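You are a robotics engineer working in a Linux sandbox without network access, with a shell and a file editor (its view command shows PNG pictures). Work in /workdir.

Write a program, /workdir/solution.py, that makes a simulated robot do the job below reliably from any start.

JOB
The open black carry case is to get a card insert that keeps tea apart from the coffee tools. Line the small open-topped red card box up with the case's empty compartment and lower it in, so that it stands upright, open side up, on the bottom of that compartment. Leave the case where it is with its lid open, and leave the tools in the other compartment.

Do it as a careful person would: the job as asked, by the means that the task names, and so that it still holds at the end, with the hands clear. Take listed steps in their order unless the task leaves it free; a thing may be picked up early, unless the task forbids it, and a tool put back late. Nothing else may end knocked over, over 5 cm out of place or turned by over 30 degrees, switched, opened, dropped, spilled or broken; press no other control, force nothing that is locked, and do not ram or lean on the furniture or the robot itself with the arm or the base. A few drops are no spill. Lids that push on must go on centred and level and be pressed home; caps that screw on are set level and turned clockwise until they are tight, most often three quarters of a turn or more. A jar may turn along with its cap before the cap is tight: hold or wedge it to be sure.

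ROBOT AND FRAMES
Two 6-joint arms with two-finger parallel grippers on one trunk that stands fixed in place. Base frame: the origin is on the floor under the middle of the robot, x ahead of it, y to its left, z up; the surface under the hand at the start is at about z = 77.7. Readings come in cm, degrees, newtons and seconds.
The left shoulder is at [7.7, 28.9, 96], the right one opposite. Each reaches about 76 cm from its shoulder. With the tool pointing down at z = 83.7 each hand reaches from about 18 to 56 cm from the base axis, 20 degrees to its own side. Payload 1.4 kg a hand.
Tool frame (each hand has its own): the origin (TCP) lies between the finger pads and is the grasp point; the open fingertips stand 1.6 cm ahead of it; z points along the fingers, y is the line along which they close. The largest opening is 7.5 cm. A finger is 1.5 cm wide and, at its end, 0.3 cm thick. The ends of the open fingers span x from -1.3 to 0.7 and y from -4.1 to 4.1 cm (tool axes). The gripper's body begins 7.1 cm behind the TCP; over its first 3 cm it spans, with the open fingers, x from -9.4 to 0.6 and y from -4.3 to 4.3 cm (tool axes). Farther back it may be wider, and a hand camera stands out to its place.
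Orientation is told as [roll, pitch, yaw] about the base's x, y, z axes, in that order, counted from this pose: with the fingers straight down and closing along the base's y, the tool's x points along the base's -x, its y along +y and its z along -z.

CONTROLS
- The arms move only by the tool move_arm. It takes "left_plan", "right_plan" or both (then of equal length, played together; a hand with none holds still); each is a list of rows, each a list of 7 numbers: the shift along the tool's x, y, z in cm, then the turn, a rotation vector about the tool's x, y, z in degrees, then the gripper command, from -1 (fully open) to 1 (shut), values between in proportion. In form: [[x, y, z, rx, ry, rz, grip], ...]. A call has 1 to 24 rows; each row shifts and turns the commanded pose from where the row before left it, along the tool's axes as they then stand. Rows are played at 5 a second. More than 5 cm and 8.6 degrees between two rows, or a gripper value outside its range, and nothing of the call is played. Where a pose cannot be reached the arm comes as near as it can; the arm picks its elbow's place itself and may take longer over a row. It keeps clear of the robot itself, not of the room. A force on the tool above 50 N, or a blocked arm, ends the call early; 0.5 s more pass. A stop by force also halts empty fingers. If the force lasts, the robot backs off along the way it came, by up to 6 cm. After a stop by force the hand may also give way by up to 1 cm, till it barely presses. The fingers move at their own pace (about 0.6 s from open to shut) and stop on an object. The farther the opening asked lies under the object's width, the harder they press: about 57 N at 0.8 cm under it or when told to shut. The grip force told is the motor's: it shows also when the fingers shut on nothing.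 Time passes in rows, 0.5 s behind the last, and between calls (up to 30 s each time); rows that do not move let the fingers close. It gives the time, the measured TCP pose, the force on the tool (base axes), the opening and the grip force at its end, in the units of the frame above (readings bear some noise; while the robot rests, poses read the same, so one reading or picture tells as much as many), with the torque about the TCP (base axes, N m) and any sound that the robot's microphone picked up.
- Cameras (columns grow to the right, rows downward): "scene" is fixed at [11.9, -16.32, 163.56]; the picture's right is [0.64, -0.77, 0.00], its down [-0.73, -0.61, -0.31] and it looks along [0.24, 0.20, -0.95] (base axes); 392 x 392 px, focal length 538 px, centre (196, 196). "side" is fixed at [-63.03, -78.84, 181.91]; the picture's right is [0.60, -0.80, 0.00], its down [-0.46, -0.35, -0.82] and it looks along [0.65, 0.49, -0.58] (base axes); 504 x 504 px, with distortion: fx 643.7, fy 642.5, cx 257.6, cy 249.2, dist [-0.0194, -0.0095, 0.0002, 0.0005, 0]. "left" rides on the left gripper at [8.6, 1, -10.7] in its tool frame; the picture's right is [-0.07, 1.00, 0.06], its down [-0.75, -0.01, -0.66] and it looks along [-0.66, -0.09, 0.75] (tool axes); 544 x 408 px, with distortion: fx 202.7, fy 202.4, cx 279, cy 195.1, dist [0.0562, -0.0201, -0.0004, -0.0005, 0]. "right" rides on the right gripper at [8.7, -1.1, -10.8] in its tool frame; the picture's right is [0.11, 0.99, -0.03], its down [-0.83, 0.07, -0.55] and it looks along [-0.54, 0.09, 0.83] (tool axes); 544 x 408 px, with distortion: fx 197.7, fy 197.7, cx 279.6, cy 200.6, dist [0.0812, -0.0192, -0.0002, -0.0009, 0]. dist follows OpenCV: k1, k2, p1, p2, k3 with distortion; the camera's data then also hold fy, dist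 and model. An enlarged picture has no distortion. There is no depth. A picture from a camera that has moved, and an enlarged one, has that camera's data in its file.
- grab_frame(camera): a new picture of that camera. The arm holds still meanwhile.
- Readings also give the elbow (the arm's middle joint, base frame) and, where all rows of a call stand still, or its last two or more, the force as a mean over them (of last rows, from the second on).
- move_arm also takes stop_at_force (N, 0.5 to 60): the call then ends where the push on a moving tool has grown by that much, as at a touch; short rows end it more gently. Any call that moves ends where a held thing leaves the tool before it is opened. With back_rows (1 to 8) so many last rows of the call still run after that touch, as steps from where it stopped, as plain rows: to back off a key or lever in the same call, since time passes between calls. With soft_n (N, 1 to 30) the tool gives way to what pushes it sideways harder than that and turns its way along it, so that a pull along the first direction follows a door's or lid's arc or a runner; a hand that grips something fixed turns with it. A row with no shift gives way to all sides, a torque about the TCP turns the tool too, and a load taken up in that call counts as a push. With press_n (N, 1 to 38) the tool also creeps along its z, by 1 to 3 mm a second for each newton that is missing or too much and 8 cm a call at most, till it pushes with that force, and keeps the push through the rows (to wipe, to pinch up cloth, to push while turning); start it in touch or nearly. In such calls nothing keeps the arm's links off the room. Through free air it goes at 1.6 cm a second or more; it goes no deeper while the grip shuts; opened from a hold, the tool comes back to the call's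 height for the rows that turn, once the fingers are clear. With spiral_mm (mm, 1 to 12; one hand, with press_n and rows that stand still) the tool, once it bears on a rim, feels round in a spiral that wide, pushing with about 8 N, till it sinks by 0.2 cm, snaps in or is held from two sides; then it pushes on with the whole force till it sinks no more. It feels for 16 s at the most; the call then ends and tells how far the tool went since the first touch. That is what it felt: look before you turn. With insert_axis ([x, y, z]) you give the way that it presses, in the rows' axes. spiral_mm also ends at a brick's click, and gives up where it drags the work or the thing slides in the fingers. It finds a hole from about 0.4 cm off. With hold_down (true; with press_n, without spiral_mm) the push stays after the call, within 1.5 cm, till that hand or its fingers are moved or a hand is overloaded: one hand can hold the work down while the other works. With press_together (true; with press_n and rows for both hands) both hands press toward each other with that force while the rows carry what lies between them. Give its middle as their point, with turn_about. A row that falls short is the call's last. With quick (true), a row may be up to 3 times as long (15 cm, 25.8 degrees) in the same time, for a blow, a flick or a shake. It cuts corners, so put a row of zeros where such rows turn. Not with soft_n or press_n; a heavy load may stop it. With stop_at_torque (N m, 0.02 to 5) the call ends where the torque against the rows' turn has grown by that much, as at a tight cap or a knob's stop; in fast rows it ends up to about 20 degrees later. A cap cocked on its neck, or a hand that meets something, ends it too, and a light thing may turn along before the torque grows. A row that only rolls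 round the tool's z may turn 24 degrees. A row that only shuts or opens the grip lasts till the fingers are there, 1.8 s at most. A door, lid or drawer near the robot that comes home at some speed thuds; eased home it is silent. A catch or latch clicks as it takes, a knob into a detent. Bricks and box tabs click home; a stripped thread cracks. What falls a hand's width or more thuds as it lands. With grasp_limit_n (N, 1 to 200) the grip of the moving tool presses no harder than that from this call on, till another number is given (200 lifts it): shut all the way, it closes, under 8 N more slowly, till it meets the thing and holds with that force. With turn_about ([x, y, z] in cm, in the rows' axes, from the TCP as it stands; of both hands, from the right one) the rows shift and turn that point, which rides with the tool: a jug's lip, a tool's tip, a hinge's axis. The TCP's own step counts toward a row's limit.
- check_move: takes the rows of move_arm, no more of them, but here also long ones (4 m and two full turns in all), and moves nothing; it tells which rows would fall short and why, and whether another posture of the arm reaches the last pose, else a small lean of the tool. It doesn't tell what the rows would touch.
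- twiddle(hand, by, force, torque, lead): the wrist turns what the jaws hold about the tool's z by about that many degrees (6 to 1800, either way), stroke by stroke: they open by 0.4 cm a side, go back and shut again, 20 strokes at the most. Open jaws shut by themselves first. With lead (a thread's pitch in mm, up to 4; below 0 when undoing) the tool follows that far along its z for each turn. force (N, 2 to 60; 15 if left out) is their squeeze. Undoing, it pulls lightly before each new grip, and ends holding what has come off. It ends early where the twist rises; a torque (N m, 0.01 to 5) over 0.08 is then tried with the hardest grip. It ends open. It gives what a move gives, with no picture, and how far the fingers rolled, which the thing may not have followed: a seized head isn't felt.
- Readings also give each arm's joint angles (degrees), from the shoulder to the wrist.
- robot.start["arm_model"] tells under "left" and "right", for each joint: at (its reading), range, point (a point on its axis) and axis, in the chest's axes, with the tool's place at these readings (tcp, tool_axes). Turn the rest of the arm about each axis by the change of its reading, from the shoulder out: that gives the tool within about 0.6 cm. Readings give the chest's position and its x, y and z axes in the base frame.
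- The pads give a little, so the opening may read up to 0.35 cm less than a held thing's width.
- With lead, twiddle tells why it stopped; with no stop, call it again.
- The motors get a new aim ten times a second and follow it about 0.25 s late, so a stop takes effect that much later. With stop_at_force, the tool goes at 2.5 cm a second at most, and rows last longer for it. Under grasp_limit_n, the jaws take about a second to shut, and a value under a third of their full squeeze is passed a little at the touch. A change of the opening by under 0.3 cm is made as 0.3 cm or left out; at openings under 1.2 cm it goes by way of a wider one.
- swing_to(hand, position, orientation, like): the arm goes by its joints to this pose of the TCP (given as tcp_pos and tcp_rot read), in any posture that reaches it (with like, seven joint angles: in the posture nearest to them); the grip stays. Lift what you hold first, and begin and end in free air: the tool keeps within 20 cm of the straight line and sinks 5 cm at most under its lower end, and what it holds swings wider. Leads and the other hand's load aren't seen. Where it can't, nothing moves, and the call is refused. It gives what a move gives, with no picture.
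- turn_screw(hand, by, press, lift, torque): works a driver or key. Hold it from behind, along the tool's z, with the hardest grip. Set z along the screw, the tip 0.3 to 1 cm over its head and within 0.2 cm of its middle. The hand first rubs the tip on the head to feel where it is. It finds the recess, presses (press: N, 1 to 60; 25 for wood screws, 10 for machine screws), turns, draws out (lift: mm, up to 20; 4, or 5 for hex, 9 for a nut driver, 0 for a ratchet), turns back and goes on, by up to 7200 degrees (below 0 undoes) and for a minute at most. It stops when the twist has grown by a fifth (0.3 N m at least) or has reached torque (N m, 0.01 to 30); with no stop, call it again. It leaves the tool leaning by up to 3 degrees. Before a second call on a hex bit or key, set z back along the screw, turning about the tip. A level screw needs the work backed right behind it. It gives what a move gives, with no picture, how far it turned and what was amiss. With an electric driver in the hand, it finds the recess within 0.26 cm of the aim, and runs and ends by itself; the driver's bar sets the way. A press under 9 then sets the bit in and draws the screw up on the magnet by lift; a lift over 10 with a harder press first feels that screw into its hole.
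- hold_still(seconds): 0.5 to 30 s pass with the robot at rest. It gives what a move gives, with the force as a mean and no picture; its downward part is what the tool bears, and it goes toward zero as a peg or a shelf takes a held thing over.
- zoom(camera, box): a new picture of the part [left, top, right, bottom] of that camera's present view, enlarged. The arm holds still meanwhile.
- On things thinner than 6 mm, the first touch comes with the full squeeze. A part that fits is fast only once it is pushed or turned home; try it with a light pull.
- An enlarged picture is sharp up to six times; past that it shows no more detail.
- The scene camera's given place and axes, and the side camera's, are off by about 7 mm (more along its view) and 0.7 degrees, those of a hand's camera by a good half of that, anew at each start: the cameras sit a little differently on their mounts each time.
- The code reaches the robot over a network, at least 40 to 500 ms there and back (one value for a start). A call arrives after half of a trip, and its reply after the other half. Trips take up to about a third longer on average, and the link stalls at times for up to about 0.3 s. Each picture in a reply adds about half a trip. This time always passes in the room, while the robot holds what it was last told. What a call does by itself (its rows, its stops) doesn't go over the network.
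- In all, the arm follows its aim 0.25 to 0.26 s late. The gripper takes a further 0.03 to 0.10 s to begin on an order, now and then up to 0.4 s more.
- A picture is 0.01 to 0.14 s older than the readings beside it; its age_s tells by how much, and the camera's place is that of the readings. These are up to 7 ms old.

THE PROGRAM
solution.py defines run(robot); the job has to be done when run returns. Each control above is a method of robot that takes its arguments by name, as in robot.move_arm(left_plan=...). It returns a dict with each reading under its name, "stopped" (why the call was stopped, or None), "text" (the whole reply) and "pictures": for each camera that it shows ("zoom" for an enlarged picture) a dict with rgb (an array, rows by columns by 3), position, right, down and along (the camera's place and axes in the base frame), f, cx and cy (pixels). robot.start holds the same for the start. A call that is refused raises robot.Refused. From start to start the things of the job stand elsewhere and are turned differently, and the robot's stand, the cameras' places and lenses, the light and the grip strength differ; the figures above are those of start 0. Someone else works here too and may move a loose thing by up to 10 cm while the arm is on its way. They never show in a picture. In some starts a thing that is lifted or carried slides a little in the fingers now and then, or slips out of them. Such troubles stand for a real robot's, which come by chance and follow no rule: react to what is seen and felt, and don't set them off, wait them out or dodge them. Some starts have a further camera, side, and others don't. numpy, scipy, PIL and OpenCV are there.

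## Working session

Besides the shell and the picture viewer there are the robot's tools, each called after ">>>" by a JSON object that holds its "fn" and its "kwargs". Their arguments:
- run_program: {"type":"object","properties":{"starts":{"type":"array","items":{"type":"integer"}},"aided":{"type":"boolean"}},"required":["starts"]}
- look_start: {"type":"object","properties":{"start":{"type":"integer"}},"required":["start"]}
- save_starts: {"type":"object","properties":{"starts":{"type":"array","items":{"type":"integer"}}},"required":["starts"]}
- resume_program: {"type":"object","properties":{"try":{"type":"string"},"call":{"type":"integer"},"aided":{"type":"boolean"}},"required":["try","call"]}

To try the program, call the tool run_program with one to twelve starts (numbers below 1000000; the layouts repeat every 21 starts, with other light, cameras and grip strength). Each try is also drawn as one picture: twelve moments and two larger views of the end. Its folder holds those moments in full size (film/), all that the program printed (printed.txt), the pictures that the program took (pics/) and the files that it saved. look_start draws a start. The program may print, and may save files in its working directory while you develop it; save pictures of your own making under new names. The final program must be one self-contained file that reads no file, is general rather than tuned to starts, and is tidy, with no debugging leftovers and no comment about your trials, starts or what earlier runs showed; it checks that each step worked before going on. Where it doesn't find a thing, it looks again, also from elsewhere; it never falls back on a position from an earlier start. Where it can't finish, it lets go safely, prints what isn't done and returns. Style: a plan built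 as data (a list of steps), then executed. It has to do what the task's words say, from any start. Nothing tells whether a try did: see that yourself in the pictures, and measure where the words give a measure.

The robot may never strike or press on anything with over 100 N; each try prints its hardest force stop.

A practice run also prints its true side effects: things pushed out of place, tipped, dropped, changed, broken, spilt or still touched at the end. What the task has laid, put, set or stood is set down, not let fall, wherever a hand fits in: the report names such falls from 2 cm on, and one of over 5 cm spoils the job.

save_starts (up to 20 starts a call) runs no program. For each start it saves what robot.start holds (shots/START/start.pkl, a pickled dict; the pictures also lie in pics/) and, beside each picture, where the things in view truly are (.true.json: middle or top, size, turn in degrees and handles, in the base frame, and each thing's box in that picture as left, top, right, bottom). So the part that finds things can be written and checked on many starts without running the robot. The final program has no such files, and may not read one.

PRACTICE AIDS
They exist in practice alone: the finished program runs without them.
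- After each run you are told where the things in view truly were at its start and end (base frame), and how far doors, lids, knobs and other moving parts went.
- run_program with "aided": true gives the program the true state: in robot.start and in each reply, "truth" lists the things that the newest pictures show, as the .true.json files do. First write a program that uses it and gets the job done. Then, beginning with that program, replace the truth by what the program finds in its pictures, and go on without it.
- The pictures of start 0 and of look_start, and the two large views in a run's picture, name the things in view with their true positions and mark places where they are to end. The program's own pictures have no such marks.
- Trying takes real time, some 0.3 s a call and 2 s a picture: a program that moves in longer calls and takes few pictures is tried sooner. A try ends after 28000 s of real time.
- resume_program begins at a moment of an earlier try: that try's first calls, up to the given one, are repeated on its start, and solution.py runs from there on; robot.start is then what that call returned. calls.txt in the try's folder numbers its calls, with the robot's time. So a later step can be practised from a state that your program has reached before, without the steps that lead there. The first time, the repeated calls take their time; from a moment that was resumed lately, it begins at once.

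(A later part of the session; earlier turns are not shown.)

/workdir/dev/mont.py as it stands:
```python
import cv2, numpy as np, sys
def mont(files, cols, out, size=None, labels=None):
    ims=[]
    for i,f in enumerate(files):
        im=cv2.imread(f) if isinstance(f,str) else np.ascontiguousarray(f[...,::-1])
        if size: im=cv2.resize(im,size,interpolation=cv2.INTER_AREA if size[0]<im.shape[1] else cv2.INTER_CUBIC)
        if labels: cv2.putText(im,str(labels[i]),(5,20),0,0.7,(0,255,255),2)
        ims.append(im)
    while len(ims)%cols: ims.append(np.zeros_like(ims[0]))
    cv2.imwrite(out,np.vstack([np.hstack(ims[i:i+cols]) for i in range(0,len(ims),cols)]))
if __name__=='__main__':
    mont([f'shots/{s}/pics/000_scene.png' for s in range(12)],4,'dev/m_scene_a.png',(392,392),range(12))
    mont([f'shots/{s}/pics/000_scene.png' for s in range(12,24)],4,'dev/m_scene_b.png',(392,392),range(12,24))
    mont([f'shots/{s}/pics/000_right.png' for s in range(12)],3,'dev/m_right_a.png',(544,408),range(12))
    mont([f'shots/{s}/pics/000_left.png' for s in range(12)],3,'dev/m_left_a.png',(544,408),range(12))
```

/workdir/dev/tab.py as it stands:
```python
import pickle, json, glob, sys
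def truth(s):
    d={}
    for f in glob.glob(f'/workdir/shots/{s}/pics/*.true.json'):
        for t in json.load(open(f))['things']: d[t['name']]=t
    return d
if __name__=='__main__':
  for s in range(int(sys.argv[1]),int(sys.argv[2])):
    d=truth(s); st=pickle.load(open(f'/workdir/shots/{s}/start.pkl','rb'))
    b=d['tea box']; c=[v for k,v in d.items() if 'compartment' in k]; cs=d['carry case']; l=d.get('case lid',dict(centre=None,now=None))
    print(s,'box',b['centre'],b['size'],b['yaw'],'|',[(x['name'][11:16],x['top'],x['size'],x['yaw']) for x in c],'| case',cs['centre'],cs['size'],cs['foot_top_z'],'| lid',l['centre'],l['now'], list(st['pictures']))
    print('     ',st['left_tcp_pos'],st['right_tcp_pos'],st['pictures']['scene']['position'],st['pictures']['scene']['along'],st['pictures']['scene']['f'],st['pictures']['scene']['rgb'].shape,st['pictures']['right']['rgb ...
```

```bash
cd /workdir && cat src/d_motion.py src/e_job.py; cat dev/shim.py; cat dev/summ.py
```

```text
# ---------------------------------------------------------------- motion

FULL_OPENING = 7.5


class Setback(Exception):
    """A step did not work."""


class Body:
    """The robot, with its latest readings and with what each hand was last told.
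    `models` are the arms as the motors take them to be, `arms` as the cameras show them."""

    def __init__(self, robot):
        self.robot, self.readings = robot, robot.start
        self.models = {hand: Arm(hand, robot.start) for hand in HANDS}
        self.arms = {hand: Arm(hand, robot.start) for hand in HANDS}
        self.aim = {hand: self.reading(hand) for hand in HANDS}
        self.opening = {hand: min(self.width(hand), FULL_OPENING) for hand in HANDS}

    def reading(self, hand):
        roll, pitch, yaw = self.readings[hand + "_tcp_rot"]
        return shift(self.readings[hand + "_tcp_pos"]) @ turn(2, yaw) @ turn(1, pitch) @ turn(0, roll) @ turn(1, 180)

    def posture(self, hand):
        return self.models[hand].inverse(self.reading(hand))[0]

    def postures(self):
        return {hand: self.posture(hand) for hand in HANDS}

    def tool(self, hand):
        return self.arms[hand].forward(self.posture(hand))[0]

    def width(self, hand):
        return self.readings[hand + "_width"]

    def lead(self, hand):
        """How far each joint's aim lies beyond the joint."""
        return self.models[hand].inverse(self.aim[hand])[0] - self.posture(hand)

    def rows_through(self, hand, postures, pace):
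        """Rows of at most `pace` cm that lead the hand's aim through the postures."""
        model, grip = self.models[hand], 1 - 2 * self.opening[hand] / FULL_OPENING
        rows, here = [], self.aim[hand]
        for pose in model.forward(np.clip(postures, model.low + 1, model.high - 1))[0]:
            way = as_six(inv(here) @ pose)
            count = int(max(length(way[:3]) / pace, length(way[3:]) / min(4 * pace, 7.5))) + 1
            marks = nudge(np.linspace(0, 1, count + 1)[:, None] * way)
            rows += [[*as_six(inv(a) @ b).tolist(), grip] for a, b in zip(marks, marks[1:])]
            here = pose
        return rows

    def move(self, routes, pace, **options):
        """Leads each hand through its postures."""
        plans = {hand: self.rows_through(hand, postures, pace) for hand, postures in routes.items()}
        count = max(map(len, plans.values()))
        for rows in plans.values():
            rows += [[0.0] * 6 + rows[-1][6:]] * (count - len(rows))
        for first in range(0, count, 24):
            part = {hand + "_plan": rows[first:first + 24] for hand, rows in plans.items()}
            try:
                self.readings = self.robot.move_arm(**part, **options)
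            except self.robot.Refused as refusal:
                raise Setback(f"a move was refused: {refusal}") from refusal
            if self.readings["stopped"] or "out of reach" in self.readings["text"]:
                self.aim.update({hand: self.reading(hand) for hand in plans})
                raise Setback(self.readings["stopped"] or "a pose was out of reach")
            for hand in plans:
                for row in part[hand + "_plan"]:
                    self.aim[hand] = self.aim[hand] @ nudge(np.array(row[:6]))

    def posture_for(self, hand, target):
        posture, spare = self.arms[hand].inverse(target)
        if spare < -1:
            raise Setback(f"the {hand} hand can't reach its place")
        return posture

    def settle(self, hand, target, within=0.2, pace=1.0):
        """Goes straight to the target, and aims past it until the soft joints have got there."""
        wanted = self.posture_for(hand, target)
        lead = self.lead(hand) * (length(target[:3, 3] - self.tool(hand)[:3, 3]) < 2)
        for _ in range(7):
            before = self.posture(hand)
            self.move({hand: [wanted + lead]}, pace)
            off = as_six(inv(target) @ self.tool(hand))
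            if length(off[:3]) < within and length(off[3:]) < 1.5:
                return
            missing = wanted - self.posture(hand)
            stuck = np.abs(self.posture(hand) - before) < 0.03
            lead = np.where((lead * missing < 0) & (np.abs(missing) > 0.12), 0.3 * lead, lead)
            lead = np.clip(lead + missing * np.where(stuck, 1.6, 1.0), -3, 3)
        if length(off[:3]) > within + 0.7:
            raise Setback(f"something holds the {hand} hand back")

    def shift_aim(self, hand, way):
        self.move({hand: [self.models[hand].inverse(shift(way) @ self.aim[hand])[0]]}, 0.4)

    def set_opening(self, hand, opening, **options):
        self.opening[hand] = opening
        self.move({hand: [self.posture(hand) + self.lead(hand)] * 3}, 1.0, **options)

    def way_up(self, hand, height):
        """Postures that take the fingertips straight up; the hand leans as far as the wrist needs."""
        arm, tool, swivel = self.arms[hand], self.tool(hand), self.posture(hand)[0]
        leans = turn(2, swivel) @ turn(1, -np.arange(60.0)) @ turn(2, -swivel) @ shift(-tool[:3, 3]) @ tool
        rises = np.linspace(0, height, int(height / 2) + 2)[1:]
        postures = arm.inverse(shift(tool[:3, 3] + rises[:, None] * UP)[:, None] @ leans)[0]
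        return postures[np.arange(len(rises)), (postures[..., 3] < arm.high[3] - 3).argmax(1)]


# ---------------------------------------------------------------- the job

CAMERAS = ("scene",) + HANDS
CLEAR_HEIGHT = 113.0        # the hands pass over everything on the table from here up
# Postures of the left arm, high above the table, from which its camera looks over the work.
LOOKOUTS = np.array([(-8, -22, 78, 93, 0, 22), (14, -22, 78, 93, 0, 45), (-22, -8, 66, 92, 0, 0)], float)
PINCH_FORCE = 50.0
LIFT = 4.0
SURE = {"case": 55.0, "box": 9.0}      # merit from which a thing counts as found
ROUNDS = 7


class Job:
    """The steps of the job, and what they know so far."""

    def __init__(self, robot):
        self.body = Body(robot)
        self.estimate = Estimate(self.body.models)
        self.views = []
        self.empty_side = self.first_spot = self.grasp = None
        self.done = False

    # What is known

    def pose(self, part):
        return self.estimate.pose(part, self.body.postures(), self.estimate.x)[0]

    def case(self):
        return Case(self.pose("tray"), *self.estimate.x[[SIZE, LID_ANGLE]])

    def room(self, hand=None):
        other = HANDS[hand == "left"]
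        balls = self.body.arms[other].balls(self.body.posture(other), self.body.width(other)) if hand else None
        return Room(self.case(), [self.first_spot], balls)

    def held(self):
        """The box's pose in the tool's frame."""
        return inv(self.body.tool(self.grasp.hand)) @ self.pose("box")

    def box_is_seated(self):
        case, box = self.case(), self.pose("box")
        off = inv(case.seat(self.empty_side)) @ box
        return (np.abs(off[:3, 3]) < (2.0, 3.3, 1.0)).all() and tilt_of(off) < 7 and abs(wrap(yaw_of(off), 180)) < 12

    # Looking

    def take_pictures(self):
        for hand in HANDS if self.views else ():
            way = length((self.body.posture(hand) - self.views[0].postures[hand]) * JOINT_REACH)
            self.estimate.loosen(JOINT_ERROR[hand], JOINT_DOUBT * min(way / 3, 0.2 + way / 70, 0.8))
        self.views = [View(camera, self.body.robot.grab_frame(camera=camera)["pictures"][camera], self.body)
                      for camera in CAMERAS]

    def adopt(self, estimate):
        self.estimate = estimate
        for hand, arm in self.body.arms.items():
            arm.error = estimate.x[JOINT_ERROR[hand]]

    def find(self, thing):
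        estimate, merit = self.estimate.search(self.views, thing)
        if merit > SURE[thing]:
            self.adopt(estimate)
        return merit > SURE[thing]

    def look(self):
        """Brings the estimate up to date, provided that both things are where they should be."""
        self.take_pictures()
        estimate = self.estimate.copy()
        estimate.loosen(CASE_SPOT, (0.1, 0.1, 0.3))
        estimate.loosen(BOX_POSE, (0.3, 0.1, 0.3, 2, 4, 2) if estimate.holder else (0.2, 0.2, 0, 0, 0, 1.5))
        seen, missed = estimate.observe(self.views, list(PARTS))
        for thing in PARTS:
            if missed[thing] > 3 * seen[thing] + 20:
                if thing == "case":
                    self.find(thing)
                raise Setback(f"the {thing} is not where it was")
        self.adopt(estimate)

    # Moving

    def travel(self, goal, pace=3.0, **load):
        hand = self.grasp.hand
        path, gap = plan_path(self.body.arms[hand], self.room(hand), self.body.posture(hand), goal,
                              self.body.opening[hand], **load)
        if gap < 0.5:
            raise Setback("there is no free way")
        self.body.move({hand: path[1:]}, pace)

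    def guide(self, target, within):
        """Steers the hand by sight to a pose, which each look may change."""
        for _ in range(4):
            self.body.settle(self.grasp.hand, target(), 0.6 * within)
            self.look()
            off = as_six(inv(target()) @ self.body.tool(self.grasp.hand))
            if length(off[:3]) < within and length(off[3:]) < 3:
                return
        if length(off[:3]) > 2 * within:
            raise Setback("the hand doesn't get to its place")

    def lookout(self, hand, number=0):
        side = self.body.arms[hand].side
        return LOOKOUTS[number] * (side, 1, 1, 1, side, side)

    def at_box(self, height):
        return shift(height * UP) @ self.pose("box") @ self.grasp.tool

    def at_target(self, height):
        """The tool's pose that holds the box over its target, as level and true as the arm allows."""
        hand, tool, size = self.grasp.hand, inv(self.held()), self.estimate.x[SIZE]
        angles = grid(*[(0, -3, 3, -7, 7, -12, 12)] * 2, (0, -4, 4))
        boxes = nudge(np.c_[0 * angles, angles])
        boxes[:, 2, 3] -= place(boxes, BOX_CORNERS * size)[..., 2].min(1)
        boxes = self.pose("tray") @ self.grasp.target @ boxes
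        cost = station_cost(self.body.arms[hand], self.room(hand), boxes, tool, RELEASE_OPENING)
        return shift(height * UP) @ boxes[np.argmin(cost + 0.3 * (angles ** 2).sum(1))] @ tool

    def clearance(self):
        """Height of the box's lowest corner over its target."""
        box = inv(self.pose("tray") @ self.grasp.target) @ self.pose("box")
        return place(box, BOX_CORNERS * self.estimate.x[SIZE])[:, 2].min()

    # Steps

    def raise_hands(self):
        away = [hand for hand in HANDS if np.abs(self.body.posture(hand) - self.lookout(hand)).max() > 5]
        if away:
            rises = {hand: max(CLEAR_HEIGHT - self.body.tool(hand)[2, 3], 0) for hand in away}
            self.body.move({hand: self.body.way_up(hand, rises[hand]) for hand in away}, 3.0)
            self.go_to_lookouts(0)

    def go_to_lookouts(self, number):
        self.body.move({hand: np.linspace(self.body.posture(hand), self.lookout(hand, number), 9)[1:]
                        for hand in HANDS}, 3.5)

    def survey(self):
        missing = list(PARTS)
        for number in range(len(LOOKOUTS)):
            if number:
                self.go_to_lookouts(number)
            self.take_pictures()
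            self.estimate.forget_box()
            if "case" not in missing:
                self.estimate.observe(self.views, ["case"])
            while missing and self.find(missing[0]):
                missing.pop(0)
            if not missing:
                break
        if number:
            self.go_to_lookouts(0)
        if missing:
            raise Setback(f"the {missing[0]} is nowhere to be seen")
        if self.first_spot is None:
            self.first_spot = self.pose("box")[:3, 3]

    def find_empty_compartment(self):
        if self.empty_side is None:
            shine = {side: max(self.estimate.shine(view, side) for view in self.views) for side in (-1, 1)}
            if max(shine.values()) < 2 * min(shine.values()) + 0.01:
                raise Setback("the tools don't show in just one compartment")
            self.empty_side = min(shine, key=shine.get)
        self.done = self.box_is_seated()

    def reach_over_box(self):
        room, box, offsets = self.room(), self.pose("box"), np.linspace(-1.6, 1.6, 5)
        seats = [room.case.seat(self.empty_side, offset) for offset in offsets]
        grasp = choose_grasp(self.body.arms, room, box, seats, offsets ** 2, stopovers_near(room, self.first_spot))
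        if grasp.cost > 90:
            raise Setback("no hand can take the box where it is")
        on_case = inv(room.case.pose)
        flip = inv(box) @ grasp.source
        self.grasp = Grasp(grasp.hand, flip @ grasp.tool, on_case @ box, on_case @ grasp.target @ inv(flip), grasp.cost)
        self.body.opening[grasp.hand] = PICK_OPENING
        self.travel(self.body.posture_for(grasp.hand, self.at_box(HOVER)), box=box)
        self.guide(lambda: self.at_box(HOVER), 0.8)

    def pinch_wall(self):
        hand = self.grasp.hand
        self.guide(lambda: self.at_box(0), 0.5)
        self.body.set_opening(hand, 0, grasp_limit_n=PINCH_FORCE)
        if not 0.08 < self.body.width(hand) < 1.2:
            raise Setback("the fingers did not shut on the wall")
        self.estimate.fix_box_to(hand, self.held())

    def lift_box(self):
        hand = self.grasp.hand
        in_case = outline_distance(self.grasp.source[:3, 3], CASE_HALF) < 0
        self.body.settle(hand, shift((HOVER if in_case else LIFT) * UP) @ self.body.tool(hand), 0.8)
        self.look()

    def carry_box(self):
        self.travel(self.body.posture_for(self.grasp.hand, self.at_target(HOVER)), 2.5, held=self.held())

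    def line_up_box(self):
        self.look()
        self.guide(lambda: self.at_target(HOVER - 1), 0.4)

    def lower_box(self):
        hand = self.grasp.hand
        self.guide(lambda: self.at_target(1.8), 0.5)
        for _ in range(10):
            before = self.clearance()
            step = np.clip(before / 2, 0.4, 0.9)
            self.body.shift_aim(hand, -step * UP)
            if self.clearance() < -1 or self.clearance() < 0.7 and before - self.clearance() < 0.3 * step:
                break
        self.look()
        if self.clearance() > 0.9:
            raise Setback("the box doesn't get to the bottom")

    def let_go(self):
        hand = self.grasp.hand
        box = self.pose("box")
        self.estimate.stand_box(box, (self.pose("tray") @ self.grasp.target)[2, 3])
        self.body.set_opening(hand, RELEASE_OPENING)
        self.body.move({hand: self.body.way_up(hand, HOVER)}, 1.0)
        self.look()

    def withdraw(self):
        self.travel(self.lookout(self.grasp.hand), box=self.pose("box"))

    def check_box(self):
        self.look()
        self.done = self.box_is_seated()
        if not self.done:
            raise Setback("the box does not stand in the compartment yet")

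    def perform(self, plan):
        """Executes the steps in turn; tells whether all of them worked."""
        for name, step in plan:
            try:
                step(self)
            except Setback as setback:
                print(f"Could not {name}: {setback}.")
                return False
            if self.done:
                break
        return True


SET_DOWN = [
    ("carry the box over", Job.carry_box),
    ("line the box up", Job.line_up_box),
    ("lower the box", Job.lower_box),
    ("let go of the box", Job.let_go),
    ("take the hand away", Job.withdraw),
]
PLAN = [
    ("raise the hands for a clear view", Job.raise_hands),
    ("find the case and the box", Job.survey),
    ("find the empty compartment", Job.find_empty_compartment),
    ("bring a hand over the box", Job.reach_over_box),
    ("pinch a wall of the box", Job.pinch_wall),
    ("lift the box", Job.lift_box),
    *SET_DOWN,
    ("confirm the result", Job.check_box),
]


def run(robot):
    job = Job(robot)
    for _ in range(ROUNDS):
        if job.perform(PLAN):
            print("Done: the box stands upright in the empty compartment.")
            return
        if job.grasp:
            hand = job.grasp.hand
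            try:
                if job.estimate.holder:
                    job.estimate.stand_box(job.pose("box"), job.case().table)
                    job.body.set_opening(hand, RELEASE_OPENING)
                job.body.move({hand: job.body.way_up(hand, HOVER)}, 1.0)
                job.withdraw()
            except Setback as setback:
                print(setback)
            job.grasp = None
    print("Not done: the box does not stand in the empty compartment.")


# ---- dev shim
import pickle, time, builtins, functools, traceback
_run = run
def run(robot):
    global print
    log = open('log.txt', 'w'); say = builtins.print
    def note(*a): say(*a, file=log, flush=True)
    def print(*a): note('>>', *a); say(*a)
    np.set_printoptions(precision=2, suppress=True, linewidth=200)
    calls = []; T = {t['name']: t for t in robot.start.get('truth') or []}
    class Rec:
        start = robot.start; Refused = robot.Refused
        def __getattr__(self, name):
            def call(**kw):
                r = getattr(robot, name)(**kw)
                keep = dict(r); keep['pictures'] = {c: dict(p, rgb=cv2.imencode('.png', p['rgb'])[1]) for c, p in r['pictures'].items()}
                calls.append((name, kw, keep))
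                for t in r.get('truth') or []: T[t['name']] = t
                return r
            return call
    def state(j):
        s = ''
        if 'tea box' in T and len(j.estimate.known) == 2:
            b, c = T['tea box'], T['carry case']; C = shift([*c['centre'][:2], c['foot_top_z'][0]]) @ turn(2, c['yaw']); sz = c['size'][0] / 31
            true = place(inv(C), np.array([b['centre']]))[0]; rel = inv(j.pose('tray')) @ j.pose('box')
            s = 'true %s yaw %.0f tilt %.0f foot %.1f | err %s %.1f tilt %.0f' % (true, wrap(b['yaw'] - c['yaw'] - 90, 180), b['tilt'], b['foot_top_z'][0] - C[2, 3], place(rel, np.array([[0, 0, 3.9 * sz]]))[0] - true, wrap(yaw_of(rel) - b['yaw'] + c['yaw'], 180), tilt_of(rel))
        if j.grasp:
            h = j.grasp.hand; s += ' | %s w %.2f F %s grip %s j %s' % (h[0], j.body.width(h), j.body.readings[h + '_force'], inv(j.held())[:3, 3], j.estimate.x[JOINT_ERROR[h]].round(1))
            if j.estimate.holder: s += ' rot %s' % (as_six(j.held() @ j.grasp.tool)[3:] * (np.sign(j.held()[1, 3]), 1, 1)).round(0)
        return s
    def wrap_method(cls, name, after):
        f = getattr(cls, name)
        def g(self, *a, **k):
            r = f(self, *a, **k); after(self, a, r); return r
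        setattr(cls, name, g)
    wrap_method(Estimate, 'observe', lambda e, a, r: len(a[1]) == 2 and note('     obs c %.0f/%.0f b %.0f/%.0f' % (r[0]['case'], r[1]['case'], r[0]['box'], r[1]['box'])))
    wrap_method(Estimate, 'search', lambda e, a, r: note('     search', a[1], '%.0f' % r[1], r[0].x[:13]))
    wrap_method(Estimate, 'shine', lambda e, a, r: r and note('     shine', a[0].camera, a[1], '%.3f' % r))
    cg = choose_grasp
    def cg2(*a):
        g = cg(*a); note('     grasp', g.hand, '%.1f' % g.cost, g.tool[:3, 3], 'lean %.0f' % (180 - tilt_of(g.source @ g.tool)), 'to', (inv(a[1].case.pose) @ g.target)[:3, 3]); return g
    pp = plan_path
    def pp2(*a, **k):
        r = pp(*a, **k); note('     gap %.1f' % r[1]); return r
    globals().update(choose_grasp=cg2, plan_path=pp2)
    perform = Job.perform
    def logged(name, step):
        def g(j):
            try: step(j)
            finally: note('%-14s #%d t %.0f' % (step.__name__[:14], len(calls), j.body.readings['t']), state(j))
        return name, g
    Job.perform = lambda self, plan: perform(self, [logged(*s) for s in plan])
    try: _run(Rec())
    except Exception: note(traceback.format_exc()); raise
    finally:
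        if not hasattr(robot, 'replay'): pickle.dump(dict(start=dict(robot.start), calls=calls), open('calls.pkl', 'wb'))
import sys,glob,re,pickle,numpy as np
np.set_printoptions(precision=1,suppress=True)
def arr(s): return np.array(s.replace(',',' ').split(),float)
for d in sorted(glob.glob(f'/workdir/runs/{sys.argv[1]}_start*'),key=lambda s:int(s.split('start')[-1])):
    L=open(d+'/log.txt').read().split('\n'); k=int(d.split('start')[-1]); o=f'{k}(L{k%21})'
    def last(p): 
        c=[l for l in L if l.strip().startswith(p)]; return c[-1] if c else ''
    def g(l,key):
        m=re.search(key+r' \[([^\]]*)\]',l); return arr(m.group(1)) if m else None
    o+=' s'+'/'.join(l.split()[2] for l in L if l.strip().startswith('search'))
    gr=last('grasp').split()
    if gr: o+=f" {gr[1][0]}{gr[2]} {'S' if abs(g(last('grasp'),gr[2])[0])>4 else 'L'}{gr[gr.index('lean')+1]}"
    o+=' gap%.1f'%min([float(l.split()[1]) for l in L if l.strip().startswith('gap')]+[99])
    o+=f" rot{g(last('lift'),'rot')}{g(last('line_up'),'rot')} arr{g(last('carry'),'err')} low{g(last('lower'),'err')}"
    m=re.search(r'tilt (\S+) foot (\S+)',last('lower')); o+=' t%s f%s'%m.groups() if m else ''
    m=[l for l in L if ' true [' in l]
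    if m: o+=f" end{g(m[-1],'true')} "+' '.join(re.search(r'yaw (\S+) tilt (\S+)',m[-1]).groups())
    o+=' minb%.0f'%min([float(l.split()[-1].split('/')[0]) for l in L if l.strip().startswith('obs')]+[99])
    print(re.sub(r'\[ +','[',re.sub(r' +',' ',o)).replace('. ',' ').replace('.]',']'), sum(l.startswith('>> Could') for l in L) or '', '' if 'Done' in L[-2] else 'NOTDONE')
```

```bash
cd /workdir; ls runs | tr '\n' ' '; cat dev/replay.py; sed -n 1,200p dev/common.py
```

```text
003_start5 004_start2 005_start0 005_start8 006_start1 006_start12 006_start16 006_start19 006_start20 006_start23 006_start27 006_start31 006_start35 006_start38 006_start4 006_start8 007_start27 007_start35 008_start2 008_start4 008_start8 009_start42 009_start43 009_start45 009_start47 009_start48 009_start49 009_start51 009_start52 009_start53 009_start54 009_start55 009_start58 # replay(run_dir): runs the current src on recorded replies (valid while it makes the same calls)
import sys; sys.path.insert(0,'/workdir/dev')
from common import *
def load(d):
    R=pickle.load(open(f'/workdir/runs/{d}/calls.pkl','rb'))
    for n,kw,r in R['calls']:
        for p in r['pictures'].values(): p['rgb']=cv2.imdecode(p['rgb'],1)
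    return R
class End(Exception): pass
class Replay:
    class Refused(Exception): pass
    def __init__(s,d,upto=None): R=load(d); s.start=R['start']; s.calls=R['calls'][:upto]; s.i=0; s.T={t['name']:t for t in s.start.get('truth') or []}
    def __getattr__(s,name):
        def call(**kw):
            if s.i>=len(s.calls) or s.calls[s.i][0]!=name: raise End(s.i)
            s.i+=1; r=s.calls[s.i-1][2]; s.T.update({t['name']:t for t in r.get('truth') or []}); return r
        return call
def looks(d):
    R=load(d); body=Body(Fake(R['start'])); out=[]; cur=[]; T={t['name']:t for t in R['start'].get('truth') or []}
    for i,(n,kw,r) in enumerate(R['calls']):
        T.update({t['name']:t for t in r.get('truth') or []})
        if n=='grab_frame':
            cur.append(View(kw['camera'],r['pictures'][kw['camera']],body))
            if len(cur)==3: out.append((i+1,cur,dict(T))); cur=[]
        else: body.readings=r
    return body,out
import sys,pickle,time,glob,os
os.environ.setdefault('OPENBLAS_NUM_THREADS','1')
sys.path.insert(0,'/workdir/dev')
from tab import truth
from mont import mont
for _f in sorted(glob.glob('/workdir/src/[a-z]_*.py')): exec(compile(open(_f).read(),_f,'exec'))
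np.set_printoptions(precision=2,suppress=True,linewidth=200)
def true_poses(d):
    c=d['carry case']; b=d['tea box']; s=c['size'][0]/31
    C=shift([*c['centre'][:2],c['foot_top_z'][0]])@turn(2,c['yaw']); B=shift([*b['centre'][:2],b['centre'][2]-3.9*s])@turn(2,b['yaw'])
    return Case(C,s),B
def start_of(k): return pickle.load(open(f'/workdir/shots/{k}/start.pkl','rb'))
def rec_of(k):
    return pickle.load(open(sorted(glob.glob(f'/workdir/runs/00[5-7]_start{k}/rec.pkl'))[-1],'rb'))
RECS=[0,1,4,8,12,16,19,20,23,27,31,35,38]
class Fake:
    def __init__(s,st): s.start=st
def overlay(est,view,x=None,edges=(),size=None,parts=None,crop=None):
    x=est.x if x is None else x
    K=2; im=cv2.resize(np.uint8(255*(np.clip(view.rgb,0,255)/255)**0.8),None,fx=K,fy=K,interpolation=cv2.INTER_CUBIC)
    pts=[]
    for part in parts or [p for t in est.known for p in PARTS[t]]:
        o=est.outline(view,part,x); P=est.seen_from(view,part,x)
        a=view.pixels(place(P,o.points-o.along*o.lengths[:,None]*.35)); b=view.pixels(place(P,o.points+o.along*o.lengths[:,None]*.35))
        for i in np.flatnonzero(a[2]&b[2]):
            cv2.line(im,(int(a[0][i]*K*16)-8,int(a[1][i]*K*16)-8),(int(b[0][i]*K*16)-8,int(b[1][i]*K*16)-8),[(0,255,0),(0,255,255),(0,255,255),(0,0,255)][o.kinds[i]],1,cv2.LINE_AA,4); pts.append((a[0][i]*K,a[1][i]*K))
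    if crop and pts:
        lo,hi=np.min(pts,0),np.max(pts,0); c=(lo+hi)/2; w=max(hi[0]-lo[0],(hi[1]-lo[1])*4/3)*crop+20
        im=cv2.getRectSubPix(im,(int(w),int(w*.75)),tuple(map(float,c)))
    return im
```

```bash
cd /workdir && cat runs/009_start49/log.txt; cat runs/009_start52/log.txt; grep -l "left the tool" runs/*/*.txt
```

```text
raise_hands    #2 t 5 
     search case 144 [ 48.4   21.17 307.41  70.9    0.95 104.24   1.     0.     0.     0.     0.     0.     0.  ]
     search box 36 [ 48.22  21.02 307.35  70.51   0.95 103.81   0.99  45.45 -12.79  -0.1    0.03   0.06  72.78]
survey         #5 t 5 true [ 25.3  -22.68   3.7 ] yaw 35 tilt 0 foot 0.0 | err [-0.1  -0.03 -0.11] 0.4 tilt 0
     shine scene -1 0.126
     shine left -1 0.144
     shine right -1 0.126
find_empty_com #5 t 5 true [ 25.3  -22.68   3.7 ] yaw 35 tilt 0 foot 0.0 | err [-0.1  -0.03 -0.11] 0.4 tilt 0
     grasp left 1.7 [-6.16  0.    6.49] lean 31 to [7.2  0.   0.76]
     gap 4.4
     obs c 97/0 b 29/0
reach_over_box #11 t 20 true [ 25.3  -22.68   3.7 ] yaw 35 tilt 0 foot 0.0 | err [-0.14 -0.05 -0.18] 0.2 tilt 0 | l w 3.99 F [1.9, -0.3, 1.6] grip [ 6.31  0.02 12.87] j [-0.2  0.3  0.3 -0.5 -0.5  1.1]
     obs c 72/0 b 0/72
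pinch_wall     #16 t 25 true [ 29.39 -18.9    3.7 ] yaw 34 tilt 0 foot 0.0 | err [-4.24 -3.83 -0.18] 1.2 tilt 0 | l w 3.99 F [0.5, -0.1, 1.4] grip [6.16 0.03 6.47] j [-0.2  0.3  0.3 -0.5 -0.5  1.1]
>> Could not pinch a wall of the box: the box is not where it was.
     gap 3.1
raise_hands    #19 t 37 true [ 29.39 -18.9    3.7 ] yaw 34 tilt 0 foot 0.0 | err [-4.24 -3.83 -0.18] 1.2 tilt 0
     search case 143 [ 48.29  20.99 307.26  70.68   0.94 103.68   1.     0.     0.     0.     0.     0.     0.  ]
     search box 27 [ 48.28  20.94 307.19  70.6    0.95 103.55   1.    50.84 -13.75  -0.08  -0.05   0.08  71.77]
survey         #22 t 37 true [ 29.39 -18.9    3.7 ] yaw 34 tilt 0 foot 0.0 | err [-0.21 -0.03 -0.09] 0.6 tilt 0
find_empty_com #22 t 37 true [ 29.39 -18.9    3.7 ] yaw 34 tilt 0 foot 0.0 | err [-0.21 -0.03 -0.09] 0.6 tilt 0
     grasp left 3.9 [-6.14  0.1   6.62] lean 41 to [7.18 0.   0.76]
     gap 4.7
     obs c 85/0 b 27/0
     obs c 86/0 b 28/0
reach_over_box #35 t 58 true [ 29.39 -18.9    3.7 ] yaw 34 tilt 0 foot 0.0 | err [-0.25 -0.15 -0.15] 0.3 tilt 0 | l w 3.99 F [-2.4, 1.6, -1.8] grip [ 5.84 -0.16 13.78] j [-0.2  0.5 -0.  -0.  -0.2  1.3]
     obs c 62/0 b 10/0
pinch_wall     #41 t 68 true [ 29.41 -19.04   4.  ] yaw 34 tilt 2 foot 0.0 | err [-0.19 -0.05 -0.47] -0.1 tilt 0 | l w 0.26 F [-1.4, 0.8, 0.9] grip [6.21 0.08 6.24] j [-0.4  0.5 -0.  -0.1 -0.   1.3] rot [-0. -0. -0.]
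     obs c 73/0 b 7/13
lift_box       #46 t 71 true [ 29.27 -19.06   7.7 ] yaw 34 tilt 2 foot 3.7 | err [-0.05 -0.02 -0.25] -0.1 tilt 2 | l w 0.26 F [0.0, 0.5, -3.1] grip [6.18 0.18 6.21] j [-0.5  0.5  0.1 -0.  -0.3  1.4] rot [-2.  0. -1.]
     gap 2.9
carry_box      #48 t 80 true [ 6.85  0.48 10.6 ] yaw 0 tilt 2 foot 6.7 | err [-0.11 -0.74 -0.45] 0.3 tilt 2 | l w 0.26 F [11.1, -1.2, -4.1] grip [6.18 0.18 6.21] j [-0.5  0.5  0.1 -0.  -0.3  1.4] rot [-2.  0. -1.]
     obs c 85/0 b 17/0
     obs c 85/0 b 21/0
line_up_box    #59 t 88 true [ 7.45  0.27 10.3 ] yaw 0 tilt 2 foot 6.4 | err [-0.25 -0.08  0.01] -0.0 tilt 0 | l w 0.26 F [1.3, -0.3, -2.8] grip [6.23 0.11 6.22] j [-0.1 -0.4  0.2 -0.5 -1.1  1.9] rot [-2. -1. -1.]
     obs c 81/0 b 22/0
     obs c 75/0 b 24/0
lower_box      #72 t 100 true [7.85 0.47 4.5 ] yaw 0 tilt 1 foot 0.8 | err [-0.25 -0.01  0.07] 0.5 tilt 1 | l w 0.26 F [-1.4, 1.6, 5.6] grip [6.26 0.22 6.2 ] j [-0.1 -0.7  0.4 -0.5 -1.4  1.6] rot [-2. -1. -1.]
     obs c 86/0 b 34/0
let_go         #77 t 107 true [7.85 0.47 4.5 ] yaw 0 tilt 0 foot 0.8 | err [-0.29  0.01 -0.12] 0.1 tilt 1 | l w 2.34 F [1.3, 0.3, -2.9] grip [ 5.98  0.24 12.6 ] j [-0.3 -0.6  0.3 -0.4 -0.9  1.4]
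     gap 3.8
withdraw       #79 t 116 true [7.85 0.47 4.5 ] yaw 0 tilt 0 foot 0.8 | err [-0.29  0.01 -0.12] 0.1 tilt 1 | l w 2.34 F [2.7, -0.4, 4.4] grip [-11.16  25.84  40.57] j [-0.3 -0.6  0.3 -0.4 -0.9  1.4]
     obs c 141/0 b 25/0
check_box      #82 t 116 true [7.85 0.47 4.5 ] yaw 0 tilt 0 foot 0.8 | err [-0.21 -0.02 -0.02] 0.4 tilt 1 | l w 2.34 F [2.7, -0.4, 4.4] grip [-10.82  25.21  40.56] j [-0.5 -0.2  0.5 -1.2 -0.2  1.5]
>> Done: the box stands upright in the empty compartment.
raise_hands    #2 t 4 
     search case 156 [ 51.96  10.52 278.52  77.57   1.02 101.96   1.     0.     0.     0.     0.     0.     0.  ]
     search box 18 [ 51.94  10.59 278.48  77.35   1.02 102.05   0.98  44.47 -19.76  -0.     0.08   0.13 146.94]
survey         #5 t 4 true [ 29.19 -11.47   4.  ] yaw -41 tilt 0 foot 0.0 | err [-0.29 -0.39  0.01] -0.5 tilt 0
     shine scene -1 0.143
     shine left -1 0.120
     shine right -1 0.087
     shine scene 1 0.028
find_empty_com #5 t 4 true [ 29.19 -11.47   4.  ] yaw -41 tilt 0 foot 0.0 | err [-0.29 -0.39  0.01] -0.5 tilt 0
     grasp right 3.7 [0.05 2.86 6.93] lean 36 to [7.75 0.   0.82]
     gap 4.4
     obs c 114/0 b 14/12
reach_over_box #11 t 19 true [ 29.19 -11.47   4.  ] yaw -41 tilt 0 foot 0.0 | err [-0.15 -0.27  0.  ] -0.7 tilt 0 | r w 4.00 F [0.3, -1.1, 2.4] grip [ 0.09 -3.01 14.35] j [ 0.7 -0.6 -0.2  0.7 -0.6 -2.8]
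     obs c 119/0 b 11/0
pinch_wall     #17 t 27 true [ 29.8  -11.46   4.3 ] yaw -42 tilt 5 foot 0.0 | err [-0.71 -0.21 -0.31] 0.8 tilt 0 | r w 0.29 F [0.5, 2.0, 5.9] grip [-0.23 -2.55  7.48] j [ 0.6 -0.8  0.2  0.4 -1.  -3.2] rot [0. 1. 1.]
     obs c 112/0 b 11/0
lift_box       #22 t 30 true [ 29.78 -11.56   8.2 ] yaw -42 tilt 6 foot 3.8 | err [ 0.03 -0.35 -0.03] -0.7 tilt 4 | r w 0.26 F [-1.7, -0.5, -3.5] grip [ 0.12 -3.18  7.11] j [ 0.3 -1.1  0.6  0.  -1.1 -3.6] rot [3. 0. 4.]
     gap 2.8
carry_box      #24 t 38 true [ 8.34 -0.26 10.8 ] yaw 0 tilt 3 foot 6.3 | err [-0.3   0.03  0.56] -0.5 tilt 1 | r w 0.26 F [7.4, 4.9, 1.3] grip [ 0.12 -3.18  7.11] j [ 0.3 -1.1  0.6  0.  -1.1 -3.6] rot [3. 0. 4.]
     obs c 112/0 b 14/0
     obs c 102/0 b 13/0
line_up_box    #33 t 43 true [ 7.72 -0.38 11.3 ] yaw 1 tilt 2 foot 7.1 | err [-0.   -0.05  0.05] -0.6 tilt 3 | r w 0.26 F [-10.7, -9.4, -4.3] grip [-0.03 -3.16  7.01] j [ 0.3 -0.5  0.8 -0.3  0.3 -3.6] rot [7. 1. 5.]
     obs c 106/0 b 20/0
     obs c 101/0 b 19/0
lower_box      #44 t 52 true [ 7.65 -0.17  5.5 ] yaw 0 tilt 2 foot 1.2 | err [-0.02 -0.    0.03] -0.1 tilt 3 | r w 0.26 F [-0.7, 0.1, 0.7] grip [-0.12 -3.15  6.92] j [ 0.3 -0.4  0.7 -0.6  0.2 -3.8] rot [6. 1. 6.]
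     obs c 113/0 b 26/0
let_go         #49 t 57 true [ 7.67 -0.07  4.8 ] yaw 1 tilt 0 foot 0.8 | err [-0.03 -0.04  0.16] -0.6 tilt 2 | r w 2.38 F [-8.4, -7.7, -2.7] grip [-0.05 -3.36 13.93] j [ 0.2 -0.3  0.8 -0.6 -0.  -3.4]
     gap 4.7
withdraw       #51 t 65 true [ 7.67 -0.07  4.8 ] yaw 1 tilt 0 foot 0.8 | err [-0.03 -0.04  0.16] -0.6 tilt 2 | r w 2.38 F [-1.1, 1.2, -2.7] grip [28.71 26.95 34.89] j [ 0.2 -0.3  0.8 -0.6 -0.  -3.4]
     obs c 150/0 b 30/0
check_box      #54 t 65 true [ 7.67 -0.07  4.8 ] yaw 1 tilt 0 foot 0.8 | err [-0.04 -0.03  0.14] -0.3 tilt 2 | r w 2.38 F [-1.1, 1.2, -2.7] grip [28.98 26.56 35.02] j [ 0.3 -0.4  0.5 -0.2 -0.8 -2.9]
>> Done: the box stands upright in the empty compartment.
runs/006_start27/log.txt
runs/006_start35/log.txt
```

```bash
cd /workdir && tail -8 runs/006_start27/log.txt | cut -c1-400; echo; tail -8 runs/006_start35/log.txt | cut -c1-400; echo; tail -12 runs/007_start27/log.txt | cut -c1-300; echo; tail -12 runs/007_start35/log.txt | cut -c1-300; ls runs/006_start27 runs/009_start49
```

```text
right_gripper_force: 0.0
right_joint angles: [7.1, -22.0, 0.0, 91.7, 79.5, 89.4, -22.8]
right_elbow: [-1.8, -31.0, 120.5]
left joints allow a turn about the tool's z of: [220.0, -20.0]
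chest position: [-0.01, -0.0, 96.0]
chest axes: [[1.0, 0.0, 0.0], [0.0, 1.0, 0.0], [0.0, 0.0, 1.0]]
stopped in row 7 (left hand): the held thing left the tool; the commanded pose is now the measured one
setback 31.7 [44.4, -0.6, 73.6] -38.0 0 [55.6, 21.2, 72.4] 0.0 7.51

right_joint angles: [7.9, -22.0, 0.0, 91.6, 79.4, 90.1, -21.9]
right_elbow: [-1.79, -31.09, 120.51]
left joints allow a turn about the tool's z of: [130.0, -100.0]
chest position: [0.0, -0.01, 96.01]
chest axes: [[1.0, 0.0, 0.0], [0.0, 1.0, 0.0], [0.0, 0.0, 1.0]]
head pan, tilt: [9.1, 60.5]
stopped in row 18 (left hand): the held thing left the tool; the commanded pose is now the measured one
setback 31.4 [46.4, -5.5, 76.9] -101.0 0 [54.0, 16.7, 75.6] 0.0 7.51

      t 42.6 [-1.43 -6.7   1.82] 2 72.3 0.26 54.8 None
      t 43.4 [-1.45 -6.69  1.88] 2 72.3 0.26 55.1 None
half 43.4 [54.6, 14.6, 76.2] -5.0 2 [55.6, 21.2, 72.4] 0.26 7.51
   err [-0.11 -0.4   0.18] 4.0
      t 44.9 [-1.46 -6.63  1.8 ] 1 71.9 0.26 55.3 None
      t 45.9 [-1.49 -6.73  1.73] 2 70.7 0.26 55.1 None
      t 46.7 [-1.44 -6.67  1.8 ] 1 70.7 0.26 54.8 None
seated 46.7 [54.4, 14.2, 74.5] -5.0 1 [55.6, 21.2, 72.4] 0.26 7.51
   err [ 0.09  0.   -0.12] 4.0
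left 50.5 [54.3, 14.2, 74.4] -5.0 0 [55.6, 21.2, 72.4] 2.35 7.51
gap 3.0464223493917704
final 57.5 [54.3, 14.2, 74.4] -5.0 0 [55.6, 21.2, 72.4] 2.35 7.51

      t 42.4 [ 1.15 -6.81  1.8 ] 3 75.2 0.27 49.9 None
      t 43.3 [ 1.16 -6.78  1.83] 3 75.2 0.27 49.8 None
      t 44.4 [ 1.21 -6.79  1.94] 3 75.4 0.27 50.0 None
half 44.4 [61.2, 18.2, 79.6] -78.0 3 [54.0, 16.7, 75.6] 0.27 7.51
   err [-0.01  0.03  0.05] 1.4210854715202004e-14
      t 46.4 [ 1.13 -6.74  1.77] 3 74.6 0.27 49.7 None
      t 47.7 [ 0.98 -6.77  1.64] 2 73.9 0.27 50.1 None
seated 47.7 [61.4, 18.2, 78.0] -78.0 2 [54.0, 16.7, 75.6] 0.27 7.51
   err [-0.21  0.03 -0.35] 1.4210854715202004e-14
left 53.1 [61.3, 18.3, 77.7] -78.0 0 [54.0, 16.7, 75.6] 2.38 7.51
gap 4.058461492086521
final 60.5 [61.3, 18.3, 77.7] -78.0 0 [54.0, 16.7, 75.6] 2.38 7.51
runs/006_start27:
calls.txt
film
film.png
log.txt
pics
printed.txt
rec.pkl
solution.py

runs/009_start49:
calls.txt
film
film.png
log.txt
pics
printed.txt
solution.py
```

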